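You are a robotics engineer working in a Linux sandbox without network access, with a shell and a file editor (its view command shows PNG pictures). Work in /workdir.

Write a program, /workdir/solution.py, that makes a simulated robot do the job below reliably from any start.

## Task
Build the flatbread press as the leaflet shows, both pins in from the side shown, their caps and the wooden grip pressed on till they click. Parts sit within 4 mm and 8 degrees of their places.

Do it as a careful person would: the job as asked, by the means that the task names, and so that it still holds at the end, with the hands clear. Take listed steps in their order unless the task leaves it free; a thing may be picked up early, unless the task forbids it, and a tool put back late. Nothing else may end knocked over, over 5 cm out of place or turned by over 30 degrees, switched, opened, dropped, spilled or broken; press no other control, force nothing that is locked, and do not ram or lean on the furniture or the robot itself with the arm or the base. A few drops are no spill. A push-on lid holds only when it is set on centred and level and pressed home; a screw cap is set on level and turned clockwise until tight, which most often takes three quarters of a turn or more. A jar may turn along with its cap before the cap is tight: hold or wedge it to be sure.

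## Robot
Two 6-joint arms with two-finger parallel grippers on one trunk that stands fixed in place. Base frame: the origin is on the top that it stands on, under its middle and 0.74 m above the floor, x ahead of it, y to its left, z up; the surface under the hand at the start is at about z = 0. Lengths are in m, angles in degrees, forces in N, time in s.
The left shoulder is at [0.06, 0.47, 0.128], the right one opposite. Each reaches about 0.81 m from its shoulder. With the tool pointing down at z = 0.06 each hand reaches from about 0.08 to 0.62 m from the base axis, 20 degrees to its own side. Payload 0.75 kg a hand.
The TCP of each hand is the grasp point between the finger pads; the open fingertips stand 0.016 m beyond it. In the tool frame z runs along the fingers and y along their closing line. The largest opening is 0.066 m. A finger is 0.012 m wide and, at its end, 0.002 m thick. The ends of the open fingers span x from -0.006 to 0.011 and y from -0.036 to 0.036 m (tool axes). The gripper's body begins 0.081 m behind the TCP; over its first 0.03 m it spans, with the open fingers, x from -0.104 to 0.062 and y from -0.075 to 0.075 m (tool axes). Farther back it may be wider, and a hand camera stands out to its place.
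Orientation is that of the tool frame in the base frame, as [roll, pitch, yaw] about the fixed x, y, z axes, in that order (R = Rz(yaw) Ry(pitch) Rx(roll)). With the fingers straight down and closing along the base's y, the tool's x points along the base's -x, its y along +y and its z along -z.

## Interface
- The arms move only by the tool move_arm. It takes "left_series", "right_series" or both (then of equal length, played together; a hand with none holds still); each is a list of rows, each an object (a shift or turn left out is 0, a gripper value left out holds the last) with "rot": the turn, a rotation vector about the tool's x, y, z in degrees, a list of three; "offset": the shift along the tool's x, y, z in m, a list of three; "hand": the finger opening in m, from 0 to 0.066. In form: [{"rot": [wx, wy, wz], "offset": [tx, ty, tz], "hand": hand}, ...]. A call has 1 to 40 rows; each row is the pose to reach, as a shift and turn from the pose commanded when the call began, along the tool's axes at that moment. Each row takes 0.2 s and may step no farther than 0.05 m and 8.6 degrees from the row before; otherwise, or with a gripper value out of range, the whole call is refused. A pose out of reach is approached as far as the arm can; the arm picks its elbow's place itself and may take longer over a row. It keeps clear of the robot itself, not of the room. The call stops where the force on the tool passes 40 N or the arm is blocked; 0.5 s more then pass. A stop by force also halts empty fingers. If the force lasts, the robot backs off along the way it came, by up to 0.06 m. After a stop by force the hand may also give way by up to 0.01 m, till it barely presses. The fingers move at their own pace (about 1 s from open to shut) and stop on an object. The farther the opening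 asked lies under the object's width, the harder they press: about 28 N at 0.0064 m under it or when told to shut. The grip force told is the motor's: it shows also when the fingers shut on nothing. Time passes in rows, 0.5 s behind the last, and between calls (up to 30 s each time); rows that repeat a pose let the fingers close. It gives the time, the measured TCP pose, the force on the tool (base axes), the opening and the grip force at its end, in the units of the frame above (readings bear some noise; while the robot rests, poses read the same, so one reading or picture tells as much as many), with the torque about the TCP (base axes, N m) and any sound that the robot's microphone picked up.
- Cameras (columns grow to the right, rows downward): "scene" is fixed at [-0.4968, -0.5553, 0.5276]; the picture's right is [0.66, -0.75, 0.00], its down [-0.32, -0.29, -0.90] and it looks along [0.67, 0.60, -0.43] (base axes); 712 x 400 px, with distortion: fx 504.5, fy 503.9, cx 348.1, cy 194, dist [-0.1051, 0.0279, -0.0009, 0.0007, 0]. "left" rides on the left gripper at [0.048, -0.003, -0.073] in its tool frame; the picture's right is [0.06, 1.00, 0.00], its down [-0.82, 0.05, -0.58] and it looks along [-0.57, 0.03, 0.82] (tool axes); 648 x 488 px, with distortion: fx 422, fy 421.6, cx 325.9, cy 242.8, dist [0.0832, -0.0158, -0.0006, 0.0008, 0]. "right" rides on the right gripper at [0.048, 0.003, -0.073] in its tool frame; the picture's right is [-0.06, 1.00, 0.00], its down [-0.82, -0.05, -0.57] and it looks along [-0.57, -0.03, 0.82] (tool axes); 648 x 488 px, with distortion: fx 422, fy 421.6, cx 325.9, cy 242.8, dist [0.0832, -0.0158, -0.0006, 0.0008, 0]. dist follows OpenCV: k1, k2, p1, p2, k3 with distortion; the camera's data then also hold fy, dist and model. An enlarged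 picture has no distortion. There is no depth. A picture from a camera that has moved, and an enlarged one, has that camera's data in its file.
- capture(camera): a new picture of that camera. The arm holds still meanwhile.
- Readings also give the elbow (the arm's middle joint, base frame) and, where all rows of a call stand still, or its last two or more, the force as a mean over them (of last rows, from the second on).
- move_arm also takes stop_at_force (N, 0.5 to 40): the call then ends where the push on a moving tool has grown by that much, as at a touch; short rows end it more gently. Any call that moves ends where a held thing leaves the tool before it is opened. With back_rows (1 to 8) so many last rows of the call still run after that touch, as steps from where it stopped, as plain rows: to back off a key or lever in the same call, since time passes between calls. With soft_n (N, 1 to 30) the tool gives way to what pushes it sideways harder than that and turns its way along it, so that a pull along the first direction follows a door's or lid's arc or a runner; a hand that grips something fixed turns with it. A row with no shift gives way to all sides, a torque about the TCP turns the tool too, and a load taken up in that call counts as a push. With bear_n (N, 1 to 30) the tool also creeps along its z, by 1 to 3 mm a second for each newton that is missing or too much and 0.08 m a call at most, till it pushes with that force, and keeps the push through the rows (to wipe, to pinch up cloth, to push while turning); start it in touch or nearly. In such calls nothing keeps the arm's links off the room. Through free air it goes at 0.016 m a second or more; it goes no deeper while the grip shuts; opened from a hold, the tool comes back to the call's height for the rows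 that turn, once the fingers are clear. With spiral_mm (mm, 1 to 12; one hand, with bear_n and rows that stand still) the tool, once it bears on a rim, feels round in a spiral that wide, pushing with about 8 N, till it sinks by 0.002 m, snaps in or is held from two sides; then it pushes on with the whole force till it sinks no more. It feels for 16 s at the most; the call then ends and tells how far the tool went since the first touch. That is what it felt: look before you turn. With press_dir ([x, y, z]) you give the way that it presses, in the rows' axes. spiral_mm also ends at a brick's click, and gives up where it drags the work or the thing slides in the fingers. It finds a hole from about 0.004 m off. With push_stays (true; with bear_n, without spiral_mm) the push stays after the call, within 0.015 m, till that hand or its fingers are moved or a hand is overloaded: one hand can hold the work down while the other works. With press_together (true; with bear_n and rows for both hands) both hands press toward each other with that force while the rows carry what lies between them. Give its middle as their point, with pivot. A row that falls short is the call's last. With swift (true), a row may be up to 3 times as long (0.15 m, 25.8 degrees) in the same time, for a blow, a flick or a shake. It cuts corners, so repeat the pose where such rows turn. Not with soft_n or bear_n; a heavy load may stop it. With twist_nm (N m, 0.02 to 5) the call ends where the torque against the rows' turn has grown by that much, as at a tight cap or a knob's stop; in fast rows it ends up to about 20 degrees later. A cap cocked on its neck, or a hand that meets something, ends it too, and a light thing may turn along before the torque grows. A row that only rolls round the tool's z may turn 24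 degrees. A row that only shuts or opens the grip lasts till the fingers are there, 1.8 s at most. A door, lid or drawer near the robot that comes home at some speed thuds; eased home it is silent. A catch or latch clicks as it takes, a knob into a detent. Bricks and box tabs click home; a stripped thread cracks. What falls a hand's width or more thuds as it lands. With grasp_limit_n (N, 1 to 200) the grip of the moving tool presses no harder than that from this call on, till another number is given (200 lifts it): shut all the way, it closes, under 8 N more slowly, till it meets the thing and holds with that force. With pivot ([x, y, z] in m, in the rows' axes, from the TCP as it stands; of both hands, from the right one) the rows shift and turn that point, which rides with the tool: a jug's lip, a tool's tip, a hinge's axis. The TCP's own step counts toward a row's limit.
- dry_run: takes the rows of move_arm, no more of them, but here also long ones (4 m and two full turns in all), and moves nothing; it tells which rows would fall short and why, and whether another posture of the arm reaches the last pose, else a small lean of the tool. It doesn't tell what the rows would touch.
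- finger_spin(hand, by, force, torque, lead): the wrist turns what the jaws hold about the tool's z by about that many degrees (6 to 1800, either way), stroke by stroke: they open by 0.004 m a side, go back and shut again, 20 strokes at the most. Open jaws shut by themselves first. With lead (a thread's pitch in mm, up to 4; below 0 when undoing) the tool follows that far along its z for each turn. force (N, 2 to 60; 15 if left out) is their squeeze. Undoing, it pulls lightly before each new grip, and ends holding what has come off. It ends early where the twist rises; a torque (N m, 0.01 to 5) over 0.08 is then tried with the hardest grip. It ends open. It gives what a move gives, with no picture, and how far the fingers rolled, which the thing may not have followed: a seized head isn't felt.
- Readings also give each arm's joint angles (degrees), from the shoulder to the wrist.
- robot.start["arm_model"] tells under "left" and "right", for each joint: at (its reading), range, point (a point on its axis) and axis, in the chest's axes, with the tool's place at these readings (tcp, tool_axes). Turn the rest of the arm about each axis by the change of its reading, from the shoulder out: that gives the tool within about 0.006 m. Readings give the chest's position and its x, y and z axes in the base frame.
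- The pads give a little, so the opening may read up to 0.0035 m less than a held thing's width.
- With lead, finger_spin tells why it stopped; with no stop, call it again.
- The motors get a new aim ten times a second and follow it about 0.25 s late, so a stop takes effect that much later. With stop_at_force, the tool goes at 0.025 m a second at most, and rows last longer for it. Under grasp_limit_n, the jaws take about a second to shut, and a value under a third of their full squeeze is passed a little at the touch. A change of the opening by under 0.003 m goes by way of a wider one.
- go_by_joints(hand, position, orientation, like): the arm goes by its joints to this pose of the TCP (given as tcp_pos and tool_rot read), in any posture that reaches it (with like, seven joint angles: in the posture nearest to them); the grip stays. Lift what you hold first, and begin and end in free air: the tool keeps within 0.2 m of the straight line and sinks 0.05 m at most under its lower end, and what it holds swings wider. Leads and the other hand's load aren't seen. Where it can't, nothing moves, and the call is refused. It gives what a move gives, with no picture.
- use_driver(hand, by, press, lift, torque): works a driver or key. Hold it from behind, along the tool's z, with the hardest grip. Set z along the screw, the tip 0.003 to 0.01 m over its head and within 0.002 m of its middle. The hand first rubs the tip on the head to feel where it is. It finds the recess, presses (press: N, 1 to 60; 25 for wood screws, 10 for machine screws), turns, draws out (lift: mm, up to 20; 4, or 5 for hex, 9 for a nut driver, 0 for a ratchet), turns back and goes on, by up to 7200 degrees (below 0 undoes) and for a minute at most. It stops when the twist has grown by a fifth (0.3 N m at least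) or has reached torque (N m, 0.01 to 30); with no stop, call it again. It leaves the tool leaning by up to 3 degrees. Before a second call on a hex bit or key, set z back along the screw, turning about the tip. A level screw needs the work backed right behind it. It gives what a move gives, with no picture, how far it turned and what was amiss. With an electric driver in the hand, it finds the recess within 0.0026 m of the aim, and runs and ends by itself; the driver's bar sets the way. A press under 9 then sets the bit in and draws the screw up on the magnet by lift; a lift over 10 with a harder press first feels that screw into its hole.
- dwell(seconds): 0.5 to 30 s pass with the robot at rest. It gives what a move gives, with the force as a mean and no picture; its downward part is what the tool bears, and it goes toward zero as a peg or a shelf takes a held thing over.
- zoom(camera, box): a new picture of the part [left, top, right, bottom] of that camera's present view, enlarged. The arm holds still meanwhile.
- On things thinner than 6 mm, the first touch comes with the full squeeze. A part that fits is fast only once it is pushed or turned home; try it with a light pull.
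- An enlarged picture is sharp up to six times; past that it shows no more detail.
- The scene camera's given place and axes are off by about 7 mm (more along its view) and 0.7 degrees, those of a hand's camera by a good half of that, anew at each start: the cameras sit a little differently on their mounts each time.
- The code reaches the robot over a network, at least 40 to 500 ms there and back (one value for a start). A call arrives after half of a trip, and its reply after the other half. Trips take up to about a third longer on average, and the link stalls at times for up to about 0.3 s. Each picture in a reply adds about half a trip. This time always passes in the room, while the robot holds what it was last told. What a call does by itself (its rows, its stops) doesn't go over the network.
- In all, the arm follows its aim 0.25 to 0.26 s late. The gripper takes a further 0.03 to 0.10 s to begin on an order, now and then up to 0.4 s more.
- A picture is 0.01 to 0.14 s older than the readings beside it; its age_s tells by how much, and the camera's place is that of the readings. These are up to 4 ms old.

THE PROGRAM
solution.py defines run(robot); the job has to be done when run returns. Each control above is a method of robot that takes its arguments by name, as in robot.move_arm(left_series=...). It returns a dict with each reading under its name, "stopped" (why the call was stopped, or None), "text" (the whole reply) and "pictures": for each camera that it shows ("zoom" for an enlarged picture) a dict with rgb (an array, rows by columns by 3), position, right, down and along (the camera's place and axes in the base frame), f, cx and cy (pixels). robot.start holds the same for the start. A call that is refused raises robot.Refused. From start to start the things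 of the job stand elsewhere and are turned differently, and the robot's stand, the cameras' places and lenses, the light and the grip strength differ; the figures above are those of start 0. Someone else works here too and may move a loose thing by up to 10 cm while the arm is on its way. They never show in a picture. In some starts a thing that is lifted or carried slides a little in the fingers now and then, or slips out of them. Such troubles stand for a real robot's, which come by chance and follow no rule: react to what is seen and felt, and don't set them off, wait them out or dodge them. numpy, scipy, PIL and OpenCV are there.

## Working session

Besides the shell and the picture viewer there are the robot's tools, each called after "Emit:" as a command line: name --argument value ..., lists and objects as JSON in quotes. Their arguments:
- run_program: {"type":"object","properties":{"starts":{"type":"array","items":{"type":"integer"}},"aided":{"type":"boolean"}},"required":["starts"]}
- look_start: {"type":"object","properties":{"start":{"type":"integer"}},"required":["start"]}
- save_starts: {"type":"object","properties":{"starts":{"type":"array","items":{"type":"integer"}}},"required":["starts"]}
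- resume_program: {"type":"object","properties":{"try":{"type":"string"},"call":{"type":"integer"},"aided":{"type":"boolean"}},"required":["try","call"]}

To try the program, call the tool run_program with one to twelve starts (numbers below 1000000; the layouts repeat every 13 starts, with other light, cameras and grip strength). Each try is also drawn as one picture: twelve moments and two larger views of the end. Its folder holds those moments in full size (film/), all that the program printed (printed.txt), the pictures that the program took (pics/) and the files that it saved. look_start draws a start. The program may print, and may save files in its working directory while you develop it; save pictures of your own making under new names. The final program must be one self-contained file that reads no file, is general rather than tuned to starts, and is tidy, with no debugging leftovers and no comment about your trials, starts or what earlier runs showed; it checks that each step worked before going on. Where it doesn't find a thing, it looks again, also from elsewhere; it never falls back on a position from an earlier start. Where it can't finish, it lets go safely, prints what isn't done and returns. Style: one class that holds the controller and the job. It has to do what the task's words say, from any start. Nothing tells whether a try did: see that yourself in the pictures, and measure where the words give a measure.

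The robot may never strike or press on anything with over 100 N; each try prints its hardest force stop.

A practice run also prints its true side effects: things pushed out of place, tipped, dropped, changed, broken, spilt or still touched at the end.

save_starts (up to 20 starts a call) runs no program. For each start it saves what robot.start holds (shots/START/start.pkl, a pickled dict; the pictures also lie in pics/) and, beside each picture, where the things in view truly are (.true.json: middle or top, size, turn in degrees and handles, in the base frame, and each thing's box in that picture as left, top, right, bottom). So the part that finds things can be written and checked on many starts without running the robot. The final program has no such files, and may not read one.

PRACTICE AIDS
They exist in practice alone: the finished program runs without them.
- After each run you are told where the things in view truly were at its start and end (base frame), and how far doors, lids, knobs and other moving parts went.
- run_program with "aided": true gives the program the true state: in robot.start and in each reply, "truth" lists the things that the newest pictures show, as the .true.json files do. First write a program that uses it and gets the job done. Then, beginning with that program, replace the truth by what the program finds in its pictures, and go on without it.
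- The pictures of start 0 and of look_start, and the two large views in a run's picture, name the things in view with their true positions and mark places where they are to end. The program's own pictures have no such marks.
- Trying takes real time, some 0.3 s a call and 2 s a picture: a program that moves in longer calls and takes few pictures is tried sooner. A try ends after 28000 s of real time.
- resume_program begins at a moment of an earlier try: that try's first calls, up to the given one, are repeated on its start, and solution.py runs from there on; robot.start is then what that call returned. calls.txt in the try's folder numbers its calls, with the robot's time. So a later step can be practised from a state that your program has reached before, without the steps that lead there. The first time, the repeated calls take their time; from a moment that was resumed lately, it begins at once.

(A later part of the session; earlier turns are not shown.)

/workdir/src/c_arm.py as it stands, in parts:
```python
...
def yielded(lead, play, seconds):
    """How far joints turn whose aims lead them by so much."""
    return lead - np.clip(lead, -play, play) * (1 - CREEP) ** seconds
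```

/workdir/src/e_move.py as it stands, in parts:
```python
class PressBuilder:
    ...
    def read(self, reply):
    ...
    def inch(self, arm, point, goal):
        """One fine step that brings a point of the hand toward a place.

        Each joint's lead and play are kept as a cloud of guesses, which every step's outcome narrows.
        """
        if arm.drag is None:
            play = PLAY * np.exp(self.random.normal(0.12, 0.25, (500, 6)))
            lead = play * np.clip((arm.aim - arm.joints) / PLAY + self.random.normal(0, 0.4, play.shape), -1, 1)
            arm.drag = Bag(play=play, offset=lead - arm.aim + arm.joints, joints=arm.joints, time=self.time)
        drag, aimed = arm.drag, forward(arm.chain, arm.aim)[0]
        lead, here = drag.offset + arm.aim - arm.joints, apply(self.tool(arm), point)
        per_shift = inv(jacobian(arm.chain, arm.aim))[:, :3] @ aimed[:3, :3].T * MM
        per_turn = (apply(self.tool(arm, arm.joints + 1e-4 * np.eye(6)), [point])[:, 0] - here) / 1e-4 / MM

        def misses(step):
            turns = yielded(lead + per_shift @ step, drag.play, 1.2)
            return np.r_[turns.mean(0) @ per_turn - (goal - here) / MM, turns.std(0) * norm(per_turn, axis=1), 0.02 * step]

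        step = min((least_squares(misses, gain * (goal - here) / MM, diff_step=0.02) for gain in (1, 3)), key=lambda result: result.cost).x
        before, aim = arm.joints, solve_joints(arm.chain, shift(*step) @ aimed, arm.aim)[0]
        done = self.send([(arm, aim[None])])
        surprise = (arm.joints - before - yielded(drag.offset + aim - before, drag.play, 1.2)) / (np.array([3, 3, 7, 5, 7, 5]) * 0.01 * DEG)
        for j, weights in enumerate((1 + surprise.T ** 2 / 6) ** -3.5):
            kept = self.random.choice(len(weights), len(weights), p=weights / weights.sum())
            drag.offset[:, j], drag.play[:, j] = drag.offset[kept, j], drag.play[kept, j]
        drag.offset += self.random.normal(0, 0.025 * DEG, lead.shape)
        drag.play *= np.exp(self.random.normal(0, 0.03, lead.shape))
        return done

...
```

Emit:
resume_program --try "014_start3" --call 162

```text
start 3: the program ran to its end; ended at 592 s after 216 calls; force stops 0; side effects: pr plate is still touched; picture: runs/022_start3/film.png
truly, at the start (base frame, m): press base middle [0.191, -0.023, 0.033], turned -96.0 degrees; press plate middle [0.26, 0.329, 0.013], turned -103.0 degrees; press lever middle [0.124, -0.165, 0.008], turned -100.0 degrees; hinge pin middle [0.058, -0.276, 0.016], turned 0.0 degrees; hinge pin middle [0.122, -0.276, 0.016], turned 0.0 degrees; wooden grip middle [0.341, -0.208, 0.012], turned -97.0 degrees; pin cap middle [0.03, 0.128, 0.01], turned -42.0 degrees; pin cap middle [0.147, 0.188, 0.01], turned -20.0 degrees
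truly, at the end (base frame, m): press base middle [0.229, 0.013, 0.033], turned -89.0 degrees; press plate middle [0.256, 0.017, 0.067], turned -89.0 degrees; press lever middle [0.124, -0.165, 0.008], turned -100.0 degrees; hinge pin middle [0.058, -0.276, 0.016], turned 0.0 degrees; hinge pin middle [0.122, -0.276, 0.016], turned 0.0 degrees; wooden grip middle [0.341, -0.208, 0.012], turned -97.0 degrees; pin cap middle [0.03, 0.128, 0.01], turned -42.0 degrees; pin cap middle [0.147, 0.188, 0.01], turned -20.0 degrees; leaflet middle [0.512, 0.0, 0.133], turned -93.0 degrees
    5.6 0.6 0.8 1.3 1.7 1.8 1.9 2.0 2.1 2.8 [0.37 0.78 0.81 0.19 0.21 0.34]
    6.9 1.4 0.4 0.4 0.2 0.1 0.2 0.2 0.2 0.2 [0.36 0.76 0.73 0.19 0.22 0.35]
    0.9 1.3 2.4 0.6 0.6 0.5 0.5 0.3 0.3 0.3 [0.35 0.81 0.46 0.2  0.17 0.28]
    4.6 1.5 0.5 0.6 0.7 0.8 1.1 1.4 1.3 1.3 [0.39 1.01 0.57 0.21 0.15 0.3 ]
    4.1 0.9 0.6 1.3 1.4 1.3 1.3 1.3 1.4 1.5 [0.39 0.77 0.73 0.2  0.22 0.35]
    4.2 1.0 0.4 0.5 0.4 0.3 0.2 0.2 0.1 0.1 [0.38 0.79 0.74 0.21 0.22 0.34]
    3.0 2.4 0.6 0.5 0.6 0.6 0.5 0.4 0.4 0.2 [0.35 0.93 0.56 0.22 0.17 0.28]
    1.5 1.3 1.3 1.0 0.6 0.5 0.4 0.4 0.4 0.3 [0.4  0.91 0.57 0.22 0.18 0.35]
(0, 0, -1.5) 0.0,0.8,-0.4  -0.0,-0.0,0.6  0.1,-0.6,0.7  -0.1,-0.0,-0.2  0.4,-0.7,1.1  0.0,-0.0,0.5  -0.1,0.3,-0.6 
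(0, 1.5, 0) -0.6,-0.1,-0.4  0.3,0.0,-0.2  0.3,-0.5,0.0  0.1,-0.4,0.5  -0.2,-0.3,-2.1  0.6,0.2,-0.6  0.4,0.2,0.5 
(0, -1.5, 0) 0.6,0.8,-0.8  -1.0,0.4,0.1  -0.2,-0.7,1.2  -0.1,-0.1,-0.2  0.3,0.8,0.5  -0.8,-0.2,-0.8  -0.5,-0.2,0.5 
(1.5, 0, 0) -0.1,-0.2,0.2  1.0,0.1,0.2  -0.2,-0.4,0.2  -0.7,0.0,-0.1  -0.0,-0.0,0.0  0.0,-0.4,-0.2  -0.5,0.1,-0.6 
    6.1 2.2 1.4 1.7 2.0 1.7 1.7 1.0 0.8 0.4 [0.29 0.91 0.63 0.24 0.23 0.32]
    5.0 1.6 2.0 1.4 0.9 1.5 0.6 0.5 0.2 0.2 [0.29 0.81 0.56 0.22 0.22 0.34]
    2.1 0.3 0.6 0.8 0.7 1.0 1.2 1.6 1.7 1.1 [0.34 0.67 0.59 0.21 0.19 0.4 ]
    4.0 0.9 0.8 0.4 0.5 0.4 0.4 0.3 0.2 0.2 [0.35 0.6  0.58 0.19 0.19 0.4 ]
    4.0 1.8 3.5 1.8 1.5 1.4 1.2 1.0 1.0 0.8 [0.39 0.88 0.46 0.18 0.14 0.3 ]
    1.3 1.6 0.6 0.5 0.6 0.7 0.8 0.8 0.8 0.7 [0.39 0.88 0.5  0.18 0.15 0.26]
    1.6 1.9 2.0 1.1 1.0 1.1 0.5 0.4 0.4 0.4 [0.3  0.85 0.45 0.31 0.21 0.38]
    1.7 1.3 1.0 0.8 0.7 1.0 1.1 1.1 0.4 0.5 [0.31 0.87 0.47 0.31 0.22 0.37]
(0, 0, -1.5) 0.1,-0.3,-0.3  -0.2,-0.2,0.0  0.2,-0.1,0.2  0.4,0.4,0.6  -0.1,-0.2,0.0  -0.1,0.2,-0.1  -0.4,0.3,0.6 
(0, 1.5, 0) -0.2,-0.8,-0.8  -0.7,-0.4,-0.9  -0.3,0.4,-0.4  0.4,-0.4,-0.4  -0.1,-0.9,-0.2  -0.3,0.1,0.3  -0.7,-0.0,0.1 
(0, -1.5, 0) 0.5,0.1,0.3  -0.4,-0.4,-0.2  -0.6,0.6,0.6  1.0,1.3,0.1  1.6,0.4,-0.0  -0.3,0.3,-0.1  0.2,-0.0,0.2 
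(1.5, 0, 0) -0.8,-0.1,0.3  0.2,-0.3,-0.4  -0.4,-0.0,-0.3  0.1,0.2,-0.1  0.5,0.1,0.9  -0.7,0.1,0.8  0.1,-0.4,-0.4 
8.067347094
```

```bash
cd /workdir; python3 - <<'E'
p='/workdir/src/e_move.py'; s=open(p).read()
a=s.index("        def misses(step):"); b=s.index("        before, aim = arm.joints")
s=s[:a]+'''        step = (goal - here) / MM
        for scatter in (6, 2.5, 1, 0.4):
            steps = step + np.vstack([np.zeros(3), self.random.normal(0, scatter, (300, 3))])
            turns = yielded(lead[:60] + (steps @ per_shift.T)[:, None], drag.play[:60], 1.2)
            misses = turns.mean(1) @ per_turn - (goal - here) / MM
            step = steps[np.argmin((misses ** 2).sum(1) + 0.4 * turns.var(1) @ (per_turn ** 2).sum(1) + 3e-4 * (steps ** 2).sum(1))]
'''+s[b:]
s=s.replace("/ 1e-4 / MM\n\n        step","/ 1e-4 / MM\n        step")
open(p,'w').write(s)
E
```

```text
(no output)
```

Emit:
resume_program --try "014_start3" --call 162

```text
start 3: the program ran to its end; ended at 587 s after 216 calls; force stops 0; side effects: pr plate is still touched; picture: runs/023_start3/film.png
truly, at the start (base frame, m): press base middle [0.191, -0.023, 0.033], turned -96.0 degrees; press plate middle [0.26, 0.329, 0.013], turned -103.0 degrees; press lever middle [0.124, -0.165, 0.008], turned -100.0 degrees; hinge pin middle [0.058, -0.276, 0.016], turned 0.0 degrees; hinge pin middle [0.122, -0.276, 0.016], turned 0.0 degrees; wooden grip middle [0.341, -0.208, 0.012], turned -97.0 degrees; pin cap middle [0.03, 0.128, 0.01], turned -42.0 degrees; pin cap middle [0.147, 0.188, 0.01], turned -20.0 degrees
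truly, at the end (base frame, m): press base middle [0.229, 0.013, 0.033], turned -89.0 degrees; press plate middle [0.258, 0.014, 0.073], turned -89.0 degrees; press lever middle [0.124, -0.165, 0.008], turned -100.0 degrees; hinge pin middle [0.058, -0.276, 0.016], turned 0.0 degrees; hinge pin middle [0.122, -0.276, 0.016], turned 0.0 degrees; wooden grip middle [0.341, -0.208, 0.012], turned -97.0 degrees; pin cap middle [0.03, 0.128, 0.01], turned -42.0 degrees; pin cap middle [0.147, 0.188, 0.01], turned -20.0 degrees; leaflet middle [0.512, 0.0, 0.133], turned -93.0 degrees
    5.6 0.8 1.3 1.3 1.1 1.2 1.4 1.5 1.1 0.9 [0.39 0.72 0.6  0.2  0.2  0.43]
    3.4 1.2 0.7 1.3 1.2 1.6 1.7 0.6 0.3 0.3 [0.4  0.72 0.67 0.22 0.19 0.35]
    0.9 0.3 0.3 0.6 0.7 1.0 1.2 0.6 0.3 0.2 [0.34 0.69 0.53 0.21 0.2  0.3 ]
    4.3 1.8 1.4 0.8 0.7 0.2 0.2 0.3 0.3 0.4 [0.42 0.78 0.52 0.21 0.18 0.33]
    2.8 0.5 0.5 1.0 1.2 1.4 2.8 1.0 0.4 0.5 [0.39 0.77 0.76 0.19 0.25 0.33]
    3.8 1.6 1.0 0.9 0.3 0.3 0.2 0.2 0.1 0.1 [0.42 0.76 0.77 0.19 0.26 0.35]
    2.5 2.1 0.9 1.2 1.1 1.3 0.7 0.6 0.3 1.1 [0.43 0.72 0.53 0.2  0.16 0.35]
    1.8 0.4 0.4 0.3 0.2 0.3 0.7 0.7 0.4 1.1 [0.4  0.76 0.56 0.19 0.17 0.36]
(0, 0, -1.5) -0.1,-0.2,0.2  -0.2,-0.0,0.1  0.0,-0.2,0.0  -0.1,-0.2,1.1  -0.0,-0.4,-0.3  0.3,-0.3,0.2  -0.2,0.3,-0.0 
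(0, 1.5, 0) -0.5,0.3,-0.3  -0.1,-0.6,-0.3  0.5,-0.0,-0.1  0.3,-0.3,0.7  -0.1,-0.6,-3.3  0.1,0.2,1.6  -0.7,0.7,-0.6 
(0, -1.5, 0) 0.5,0.3,0.4  0.4,-0.2,0.7  -0.8,-0.0,0.1  -0.7,0.3,-0.0  0.1,0.4,-1.2  0.5,0.1,-0.5  -0.6,-0.5,-0.0 
(1.5, 0, 0) -0.4,-0.2,0.6  0.7,-0.3,0.6  0.1,0.2,0.3  -0.2,-0.0,0.2  -0.1,0.2,-0.1  0.3,0.6,-1.0  0.1,-0.5,0.4 
    6.3 2.8 1.4 2.1 1.5 0.3 0.5 0.8 1.1 1.2 [0.3  0.82 0.6  0.18 0.21 0.39]
    5.2 1.7 0.6 0.9 0.9 1.2 1.1 1.6 0.5 0.4 [0.34 0.72 0.55 0.18 0.19 0.42]
    2.7 1.6 2.1 2.5 0.2 0.3 0.5 0.4 0.3 0.2 [0.25 0.81 0.52 0.18 0.15 0.43]
    3.0 0.3 0.4 0.3 0.4 0.4 0.2 0.1 0.1 0.2 [0.25 0.75 0.54 0.17 0.15 0.42]
    3.7 1.4 0.6 0.8 0.4 0.5 0.2 0.2 0.4 0.3 [0.29 0.74 0.57 0.25 0.17 0.32]
    1.9 0.9 0.7 0.6 0.5 0.5 0.5 0.4 1.0 0.7 [0.32 0.72 0.49 0.24 0.16 0.33]
    2.9 2.4 1.9 2.0 0.8 0.6 0.5 0.3 0.5 0.6 [0.29 0.67 0.55 0.18 0.27 0.32]
    1.7 1.2 1.1 0.5 0.3 0.1 0.2 0.3 0.4 0.4 [0.32 0.66 0.61 0.18 0.27 0.33]
(0, 0, -1.5) -0.8,-0.2,-1.1  -0.3,0.3,-0.0  -0.4,0.3,-0.1  -0.6,0.2,-0.2  -0.8,0.4,0.4  -1.5,0.0,-0.6  -0.6,1.0,0.2 
(0, 1.5, 0) -0.8,-0.5,-0.1  0.3,0.2,0.1  -0.3,1.0,0.6  0.5,0.2,0.6  -0.4,0.1,-0.2  -0.3,-1.0,-0.7  -0.0,-0.1,-0.6 
(0, -1.5, 0) 0.5,-0.3,0.7  0.7,0.9,0.4  0.4,-0.8,0.5  0.6,0.8,2.2  -0.4,0.3,-1.5  -0.2,-0.1,0.8  -0.9,0.5,-0.0 
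(1.5, 0, 0) -0.0,-0.4,0.2  -0.4,0.2,-0.6  -0.8,0.2,-1.0  -0.1,-0.4,0.2  0.5,-0.1,-0.1  -0.5,-0.0,-0.5  0.1,0.4,0.5 
4.073343665
```

```bash
cd /workdir; ls; wc -l src/*.py dev/*.py; cat solution.py
```

```text
dev
old
pics
runs
shots
solution.py
src
start0
   171 src/a_geom.py
   149 src/b_parts.py
    85 src/c_arm.py
   245 src/d_vision.py
   265 src/e_move.py
   222 src/f_look.py
   107 src/g_hold.py
    30 src/h_steps.py
    24 dev/a_dead.py
    26 dev/a_model.py
    13 dev/a_room.py
    12 dev/a_steps.py
    24 dev/a_true.py
    27 dev/basic.py
    29 dev/dbg.py
    86 dev/dims.py
    17 dev/f_base.py
    33 dev/f_fing.py
    33 dev/f_rest.py
    57 dev/load.py
    13 dev/mont.py
    17 dev/offline.py
   121 dev/p1_geom.py
    40 dev/p2_arm.py
   179 dev/p3_vision.py
    53 dev/p4_parts.py
    32 dev/par.py
    25 dev/worlds.py
  2135 total
exec(open('/workdir/dev/load.py').read())
def run(robot):
    b=resume(robot,'014_start3/ck_over.pkl')
    L,R=b.arms; rng=np.random.default_rng(1)
    for arm,nose in ((L,apply(L.hold,np.array((FORK,0,LUG_HOLE))*MM)),(R,np.array([-0.05,0,0.02]))):
        at=lambda: apply(b.tool(arm),nose)
        c0=at()+(0,0,0.004)
        for k in range(8):
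            if k%2==0: b.rise(arm,15); b.rise(arm,-15)
            goal=c0+rng.uniform(-2.5,2.5,3)*MM; es=[norm(at()-goal)/MM]
            for i in range(9):
                b.inch(arm,nose,goal); es.append(norm(at()-goal)/MM)
            print('   ',' '.join('%.1f'%e for e in es), (arm.drag.play.mean(0)/DEG).round(2))
        for d in ((0,0,-1.5),(0,1.5,0),(0,-1.5,0),(1.5,0,0)):
            es=[]
            for i in range(7):
                goal=goal+np.array(d)*MM; b.inch(arm,nose,goal); es.append((at()-goal)/MM)
            print(d,' '.join('%.1f,%.1f,%.1f '%tuple(e) for e in es))
    print(time.process_time())
```

```bash
cd /workdir; cat src/a_geom.py src/b_parts.py src/c_arm.py
```

```text
"""Builds the flatbread press with two arms, guided by shapes fitted to the camera pictures."""
from functools import lru_cache
from itertools import accumulate, product
from types import SimpleNamespace as Bag

import cv2
import numpy as np
from scipy.optimize import least_squares
from scipy.spatial import ConvexHull
from scipy.spatial.transform import Rotation

MM = 0.001
DEG = np.pi / 180
EYE = np.eye(4)
inv = np.linalg.inv
norm = np.linalg.norm


# ---------------------------------------------------------------- poses

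def pose(position=(0, 0, 0), rotation=np.eye(3)):
    T = np.eye(4)
    T[:3, :3], T[:3, 3] = rotation, position
    return T


def shift(x=0.0, y=0.0, z=0.0):
    """A shift given in millimetres."""
    return pose((x * MM, y * MM, z * MM))


def turn(axis, degrees):
    return from_twist(np.eye(6)[3 + "xyz".index(axis)] * degrees * DEG)


def on_table(x, y, yaw, z=0.0):
    return pose((x, y, z)) @ turn("z", yaw)


def pointing(heading, tilt=0):
    """The tool with its camera facing the heading and its fingers down, leaning ahead by the tilt."""
    return turn("z", heading) @ turn("y", 180 - tilt)


def apply(T, points):
    return np.asarray(points, float) @ T[..., :3, :3].swapaxes(-1, -2) + (T[:3, 3] if T.ndim == 2 else T[:, None, :3, 3])


def from_twist(v):
    return pose(v[:3], cv2.Rodrigues(np.array(v[3:], float))[0])


def to_twist(T):
    return np.concatenate([T[..., :3, 3], Rotation.from_matrix(T[..., :3, :3]).as_rotvec()], -1)


def apart(A, B):
    """Distance in millimetres and angle in degrees between two poses."""
    twist = to_twist(inv(A) @ B)
    return norm(twist[..., :3], axis=-1) / MM, norm(twist[..., 3:], axis=-1) / DEG


def adjoint(T):
    R = T[:3, :3]
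    return np.block([[R, np.cross(T[:3, 3], R.T).T], [np.zeros((3, 3)), R]])


def yaw_of(T):
    return np.arctan2(T[1, 0], T[0, 0]) / DEG


def wrap(degrees):
    return (degrees + 180) % 360 - 180


def unit(v):
    return v / (norm(v, axis=-1, keepdims=True) + 1e-12)


def spread(mm, degrees):
    """Six standard deviations of a pose, from millimetres and degrees."""
    return np.r_[np.ones(3) * mm * MM, np.ones(3) * degrees * DEG]


# ---------------------------------------------------------------- shapes (given in mm)

def solid(points, rounding=0.0, trust=1.0):
    """A convex body: its planes, and its edges with the normals of the faces beside them."""
    points = np.asarray(points, float) * MM
    hull = ConvexHull(points)
    normals, edges = hull.equations[:, :3], {}
    for i, (corners, neighbours) in enumerate(zip(hull.simplices, hull.neighbors)):
        for k, j in enumerate(neighbours):
            if i < j and normals[i] @ normals[j] < 0.99999:
                a, b = sorted(np.delete(corners, k))
                edges[a, b] = np.r_[points[a], points[b], normals[i], normals[j]]
    first = np.unique(hull.equations.round(5) + 0.0, axis=0, return_index=True)[1]
    return Bag(points=points, planes=hull.equations[first], rounding=rounding * MM, trust=trust,
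               edges=np.array([edges[k] for k in sorted(edges)]))


def block(xs, ys, zs, rounding=0.5, trust=1.0):
    return solid(list(product(xs, ys, zs)), rounding, trust)


def lathe(profile, sides, axis="x", trust=1.0):
    """A round or polygonal body from (place along the axis, radius) pairs."""
    angles = (np.arange(sides) + 0.5) * 2 * np.pi / sides
    points = np.array([(h, r * np.cos(a), r * np.sin(a)) for h, r in profile for a in angles])
    return solid(points if axis == "x" else points[:, [1, 2, 0]], trust=trust)


def rod(a, b, radius):
    u, v = np.linalg.svd([np.subtract(b, a)])[2][1:]
    return solid([end + radius * (u * np.cos(t) + v * np.sin(t)) for end in (a, b) for t in np.arange(10) * np.pi / 5])


def line(points, normal, trust):
    """Edges that lie in a flat face."""
    points = np.asarray(points, float) * MM
    return Bag(edges=np.c_[points[:-1], points[1:], np.tile(normal, (len(points) - 1, 2))], rounding=0.0, trust=trust, planes=None)


def rim(centre, normal, radius, sides=24):
    """The mouth of a level hole."""
    angles = (np.arange(sides + 1) + 0.5)[:, None] * 2 * np.pi / sides
    return line(centre + radius * (np.cos(angles) * np.cross(normal, (0, 0, 1)) + np.sin(angles) * (0, 0, 1)), normal, 0.6)


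def shape(*pieces, spacing=0.97):
    """Joins solids and lines into one shape with points strewn along all its edges."""
    rows = []
    for k, piece in enumerate(pieces):
        for a, b, n1, n2 in piece.edges.reshape(-1, 4, 3):
            count = int(norm(b - a) / (spacing * MM)) + 1
            along = (np.arange(count)[:, None] + 0.5) / count
            rest = np.r_[unit(b - a), n1, n2, piece.rounding, piece.trust, k, piece.planes is None]
            rows.append(np.c_[a + along * (b - a), np.tile(rest, (count, 1))])
    rows = np.vstack(rows)
    n1, n2 = rows[:, 6:9], rows[:, 9:12]
    bend = (n1 * n2).sum(1)
    solids = [(k, piece) for k, piece in enumerate(pieces) if piece.planes is not None]
    skin = np.vstack([piece.points for _, piece in solids] + [rows[:, :3]])
    return Bag(core=rows[:, :3] - rows[:, 12:13] * (n1 + n2) / (1 + bend[:, None]), tangent=rows[:, 3:6], n1=n1, n2=n2,
               rounding=rows[:, 12], trust=rows[:, 13], owner=rows[:, 14], sharp=(bend < 0.8) | (rows[:, 15] > 0),
               solids=solids, skin=skin[np.unique(np.floor(skin / (9 * MM)), axis=0, return_index=True)[1]])


def gap(form, placed, points, far=0.04):
    """How far each point lies outside the placed shape, up to a distance that counts as far."""
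    local, result = apply(inv(placed), points), np.full(len(points), far)
    close = np.flatnonzero(((local > form.skin.min(0) - far) & (local < form.skin.max(0) + far)).all(1))
    for _, piece in form.solids:
        box = np.maximum(piece.points.min(0) - local[close], local[close] - piece.points.max(0)).max(1)
        near = close[box < far]
        result[near] = np.minimum(result[near], np.maximum(
            box[box < far], (local[near] @ piece.planes[:, :3].T + piece.planes[:, 3]).max(1)))
    return result


def hidden(form, eye, points, margin=0.0, owner=None):
    """Which of the points (in the shape's frame) lie behind one of its solids."""
    result = np.zeros(len(points), bool)
    for k, piece in form.solids:
        start = piece.planes[:, :3] @ eye + piece.planes[:, 3] - margin
        slope = (points - eye) @ piece.planes[:, :3].T
        crossing = -start / np.where(np.abs(slope) < 1e-12, 1e-12, slope)
        enter = np.where(slope < 0, crossing, 0).max(1)
        leave = np.where(slope < 0, 1, crossing).min(1)
        result |= (enter < np.minimum(leave, 1)) & (True if owner is None else owner != k)
    return result


# ---------------------------------------------------------------- the parts and the robot (mm)
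# Each part's x is its working direction: to the low fork, the lug, the peg, the tip or the bore's mouth.

OPEN = 66
FORK, CHEEK = 96.8, 19.9
LOW_HOLE, HIGH_HOLE, LUG_HOLE = 34.7, 54.1, 14.7
PEG_ROOT, PEG_END, PIN_TIP = 209.4, 235.4, 62.0


def base_shape():
    pieces = [lathe([(8, 78), (10, 80), (18, 80), (20, 78)], 72, "z", trust=0.6)]
    for end, height in ((1, LOW_HOLE), (-1, HIGH_HOLE)):
        pieces.append(block((end * 70, end * 108), (-15.7, 15.7), (8.5, 18), trust=0.3))
        for side in (1, -1):
            pieces.append(block((end * 85, end * 108.6), (side * 9, side * CHEEK), (8, height + 11.8)))
            pieces.append(rim((end * FORK, side * CHEEK, height), (0, side, 0), 4.5))
    return shape(*pieces)


def plate_shape():
    return shape(lathe([(0, 76), (4.9, 76)], 72, "z"), block((-50.3, 106.8), (-8, 8), (3, 26)),
                 *[rim((FORK, 8 * side, LUG_HOLE), (0, side, 0), 4.5) for side in (1, -1)])


def lever_shape():
    form = shape(block((-10.6, PEG_ROOT), (-8, 8), (-8, 8)),
                 lathe([(PEG_ROOT, 3.7), (PEG_ROOT + 1.4, 5.1), (PEG_END - 1.4, 5.1), (PEG_END, 3.7)], 32),
                 *[rim((0, 8 * side, 0), (0, side, 0), 4.6) for side in (1, -1)])
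    form.trust *= np.where((np.abs(form.core[:, 0] - 100 * MM) < 90 * MM), 0.2, 1)    # only its ends tell where it lies lengthwise
    return form


def pin_shape():
    return shape(lathe([(-8, 8.6), (-6.6, 10), (6.6, 10), (8, 8.6)], 32),
                 lathe([(8, 2.8), (9, 3.8), (PIN_TIP - 1, 3.8), (PIN_TIP, 2.8)], 32))


def socket_shape(half, groove, radius, bore, chamfer):
    """An eight-sided cap or grip: a solid piece and a bored piece with a groove between them."""
    pieces = [lathe([(a, radius - c), (a + c, radius), (b - c, radius), (b, radius - c)], 8)
              for a, b, c in ((-half, groove, chamfer), (groove, half, 0.7))]
    return shape(*pieces, rim((half, 0, 0), (1, 0, 0), bore, 8))


def on_leaflet(across, up):
    """A point of the printed face, from its lower edge's middle; the leaflet's x points to its back."""
    return up * np.cos(60 * DEG), across, 3 + up * np.sin(60 * DEG)


def leaflet_shape():
    rules = [((-200, up), (200, up)) for up in (94, 181, 268)] + [((0, 8), (0, 94))]
    rules += [((across, 94), (across, 268)) for across in (-100, 0, 100)]
    rules += [((-210, 0), (210, 0), (210, 300), (-210, 300), (-210, 0))]
    stand = [(x, y, z) for y in (-210, 210) for x, z in ((2, 0), (152, 262), (193, 0))]
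    normal = (-np.sin(60 * DEG), 0, np.cos(60 * DEG))
    return shape(solid(stand, trust=0.0), *[line([on_leaflet(*p) for p in rule], normal, 1.0) for rule in rules], spacing=9)


def finger_pieces(side, opening):
    """One finger and its knuckle at an opening in millimetres, in the tool's frame."""
    tip = [(x, side * (opening / 2 + y), 16) for x in (-0.9, 9) for y in (-0.1, 1.8)]
    root = [(x, side * (opening / 2 + y), -45) for x in (-23.6, 21) for y in (6.3, 29)]
    knuckle = [(x, side * (opening / 2 + y), z) for y in (9, 45) for x, z in ((19, -33), (28, -45), (28, -70), (3, -70))]
    return solid(tip + root), solid(knuckle, trust=0.0)


@lru_cache(maxsize=None)
def finger_shape(opening):
    return shape(*finger_pieces(1, opening), *finger_pieces(-1, opening), spacing=8)


def fingertip_shape(opening):
    """The fingers with only the outline of their ends to be looked for in pictures."""
    form = shape(*finger_pieces(1, opening), *finger_pieces(-1, opening))
    form.trust, form.sharp = form.trust * (form.core[:, 2] > -30 * MM), np.zeros_like(form.sharp)
    return form


def stand_shape(chains):
    """The trunk with its mast, and the feet of the arms."""
    feet = [rod((x, y, 0), (x, y, top), radius) for x, y in (chain.points[0, :2] / MM for chain in chains)
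            for top, radius in ((15, 122), (80, 74), (150, 56))]
    return shape(rod((0, 0, 0), (0, 0, 42), 52), rod((0, 0, 0), (0, 0, 110), 37), rod((0, 0, 100), (-135, 0, 600), 22),
                 *feet, spacing=50)


GRIPPER = shape(block((-26, 26), (-75, 75), (-100, -70)), block((-104, -48), (-24, 24), (-140, -100)),
                block((38, 62), (-11, 11), (-92, -66)), block((-40, 22), (-24, 24), (-150, -100)),
                block((-22, 22), (-36, 36), (-225, -150)), spacing=14)

# level: height of the part's origin on the table; middle: of its bulk; width: between the fingers;
# colour: bounds of its tones against the table's; area: bounds of its patch seen from above, in mm².
GREY = (-42, -18, 8), (60, 6, 33)
KINDS = {
    "base": Bag(form=base_shape(), level=0, middle=(0, 0, 20), size=220, match=0.72, width=39.8,
                colour=((-150, -150, 34), (20, -8, 300)), area=(7000, 45000)),
    "plate": Bag(form=plate_shape(), level=0, middle=(3, 0, 8), size=180, match=0.72, width=16, colour=GREY, area=(8000, 28000)),
    "lever": Bag(form=lever_shape(), level=8, middle=(110, 0, 0), size=246, match=0.6, width=16, colour=GREY, area=(1500, 8000)),
    "pin": Bag(form=pin_shape(), level=16, middle=(0, 0, 0), size=70, match=0.72, width=20,
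               colour=((-300, -18, 6), (-45, 10, 33)), area=(120, 900)),
    "cap": Bag(form=socket_shape(9, -2.2, 10.55, 4.45, 0.6), level=9.75, middle=(0, 0, 0), size=25, match=0.72, width=19.5,
               colour=((-150, 52, -40), (20, 300, 40)), area=(150, 1400)),
    "grip": Bag(form=socket_shape(34, 6.6, 13, 5.75, 1.4), level=12, middle=(0, 0, 0), size=68, match=0.72, width=24,
                colour=((-80, 13, -70), (20, 48, -10)), area=(900, 3600)),
    "rest": Bag(form=shape(block((8, 54), (-46, 46), (-16, 3)), block((-12, 74), (-11, 11), (-16, -8)), spacing=9)),
    "leaflet": Bag(form=leaflet_shape()),
}
PARTS = "base", "plate", "low pin", "low cap", "lever", "high pin", "high cap", "grip"


def kind(name):
    return KINDS[name.split()[-1]]


LYING = spread((30, 30, 0.3), (0.3, 0.3, 20))    # how a part may lie on the table
PAD = shift(3.5, 0, 10)                          # the middle of the finger pads' ends


def grasp(point, heading=0, tilt=0):
    """The tool's pose in a part's frame, with the pads round a point of it (mm)."""
    return shift(*point) @ pointing(heading, tilt) @ inv(PAD)


# Where the parts belong, in the base's frame.
SEATS = {"plate": shift(z=20), "lever": shift(-FORK, 0, HIGH_HOLE), "grip": shift(PEG_ROOT - FORK + 34, 0, HIGH_HOLE) @ turn("z", 180)}
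for hinge, hole in (("low", (FORK, 0, LOW_HOLE)), ("high", (-FORK, 0, HIGH_HOLE))):
    SEATS[hinge + " pin"] = shift(*hole) @ shift(y=-CHEEK - 8) @ turn("z", 90)
    SEATS[hinge + " cap"] = SEATS[hinge + " pin"] @ shift(PIN_TIP - 2) @ turn("z", 180)

# pads: where the fingers take the part; tilts: of the hand, the best first; nose: the point that must meet its mate;
# run_up: from where it is led to its seat; play: how far it may be from its seat once it is mounted.
HANDLING = {
    "plate": Bag(pads=(9, 0, 19), tilts=(0, -10, 10, -20), nose=(FORK, 0, LUG_HOLE), run_up=(0, 0, 45), play=spread((2, 2, 0.2), (0.2, 0.2, 2))),
    "lever": Bag(pads=(104, 0, 2), tilts=(0, -10, 10, -20), nose=(0, 0, 0), run_up=(0, 0, 45), play=spread((2, 1, 0.3), (0.3, 0.2, 3))),
    "pin": Bag(pads=(-3, 0, -3), tilts=(10, 0, -10, -20), nose=(PIN_TIP, 0, 0), run_up=(-75, 0, 0), play=spread((5, 0.4, 0.4), (0.1, 0.7, 0.7))),
    "cap": Bag(pads=(-1, 0, 1), tilts=(30, 35, 25, 40, 20, 15), nose=(9, 0, 0), run_up=(-32, 0, 0), play=spread((5, 0.5, 0.5), (20, 1, 1))),
    "grip": Bag(pads=(-8, 0, 0), tilts=(30, 35, 25, 20, 15, 10), nose=(34, 0, 0), run_up=(-46, 0, 0), play=spread((5, 0.5, 0.5), (20, 0.5, 0.5))),
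}


def handling(name):
    return HANDLING[name.split()[-1]]


def stroke(end, turned, driven):
    """How the base moves when it is dragged by one fork (end 1: the low one): like a cart with its axle beyond the middle."""
    return shift(-end * 55) @ turn("z", turned) @ shift(end * 55 + driven)


# ---------------------------------------------------------------- arm kinematics

PLAY = np.array([0.3, 0.65, 0.46, 0.18, 0.15, 0.25]) * DEG    # how far friction lets each joint trail its aim
CREEP = np.array([0.035, 0.03, 0.08, 0.2, 0.15, 0.01])        # share of that lag that it makes up in a second
STIFFNESS = np.array([1.0, 2.5, 2.6, 1.6, 0.5, 0.5]) / DEG    # of the joints, in N m for each radian


def read_pose(reply, hand):
    return pose(reply[hand + "_tcp_pos"], Rotation.from_euler("xyz", reply[hand + "_tool_rot"], degrees=True).as_matrix())


def make_chain(start, hand):
    """The arm's six working joints as lines in the base frame, at the start's readings."""
    model = start["arm_model"][hand]
    chest = pose(start["chest position"], np.array(start["chest axes"]).T)
    used = [k for k, (low, high) in enumerate(model["range"]) if high > low]
    points = apply(chest, np.array(model["point"])[used])
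    axes = unit(np.array(model["axis"])[used] @ chest[:3, :3].T)
    twists = np.zeros((6, 4, 4))
    twists[:, :3, :3], twists[:, :3, 3] = np.cross(np.eye(3), axes[:, None]), np.cross(points, axes)
    shoulder, elbow, wrist = points[[1, 2, 4]] / MM
    bones = [(k, shape(rod(a, b, 38), spacing=25)) for k, a, b in ((1, (shoulder + elbow) / 2, elbow), (2, elbow, wrist))]
    return Bag(used=used, at=np.array(model["at"])[used] * DEG, limits=np.array(model["range"])[used].T * DEG,
               points=points, axes=axes, twists=twists, bones=bones, tool=read_pose(start, hand))


def forward(chain, joints):
    """The tool's pose and the motion of each link, for one set of joint angles or many."""
    angle = (joints - chain.at)[..., None, None]
    steps = EYE + np.sin(angle) * chain.twists + (1 - np.cos(angle)) * (chain.twists @ chain.twists)
    links = np.array(list(accumulate(np.moveaxis(steps, -3, 0), np.matmul)))
    return links[5] @ chain.tool, links


def jacobian(chain, joints):
    """The tool's twist, in its own axes, for a turn of each joint."""
    tool, links = forward(chain, joints)
    local = np.moveaxis(inv(tool) @ links, 0, -3)
    axes, points = ((local[..., :3, :3] @ v[..., None])[..., 0] for v in (chain.axes, chain.points))
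    return np.concatenate([np.cross(points + local[..., :3, 3], axes), axes], -1).swapaxes(-1, -2)


def solve_joints(chain, goals, joints):
    """Joint angles near the given ones that put the tool at each goal, and whether they do."""
    joints = joints + np.zeros(goals.shape[:-2] + (6,))
    for _ in range(16):
        error = to_twist(inv(forward(chain, joints)[0]) @ goals)
        found = np.abs(error).max(-1) < 2e-5
        if found.all():
            break
        J = jacobian(chain, joints)
        step = np.linalg.solve(J.swapaxes(-1, -2) @ J + 1e-6 * np.eye(6), J.swapaxes(-1, -2) @ error[..., None])[..., 0]
        joints = joints + step / np.maximum(1, np.abs(step).max(-1, keepdims=True) / 0.3)
    return joints, found


def first_guess(chain, goals):
    """An elbow-up posture turned toward each goal."""
    joints = np.array([0, 0, 80, 0, 100, 0]) * DEG + np.zeros(goals.shape[:-2] + (6,))
    wrist = (goals @ inv(chain.tool) @ np.r_[chain.points[4], 1])[..., :3] - chain.points[0]
    joints[..., 0] = np.arctan2(wrist[..., 1], wrist[..., 0]) * chain.axes[0, 2]
    rest = inv(forward(chain, joints)[0]) @ goals
    roll = np.arctan2(rest[..., 1, 0] - rest[..., 0, 1], rest[..., 0, 0] + rest[..., 1, 1])
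    joints[..., 5] = roll * (chain.axes[5] @ chain.tool[:3, 2])
    return joints


def freedom(chain, joints):
    """Degrees left to the nearest joint limit, or to a stretched elbow or wrist."""
    low, high = chain.limits + np.array([[0, 0, 18, 75, 0, 0], [0, 0, 0, -75, 0, 0]]) * DEG
    low[4] = 12 * DEG
    return np.minimum(joints - low, high - joints).min(-1) / DEG


def between(corners, step=1.5):
    """Joint angles along straight stretches between the corners, a few degrees apart."""
    return np.vstack([corners[:1]] + [np.linspace(a, b, int(np.abs(b - a).max() / (step * DEG)) + 2)[1:]
                                      for a, b in zip(corners, corners[1:])])


def yielded(lead, play, seconds):
    """How far joints turn whose aims lead them by so much."""
    return lead - np.clip(lead, -play, play) * (1 - CREEP) ** seconds
```

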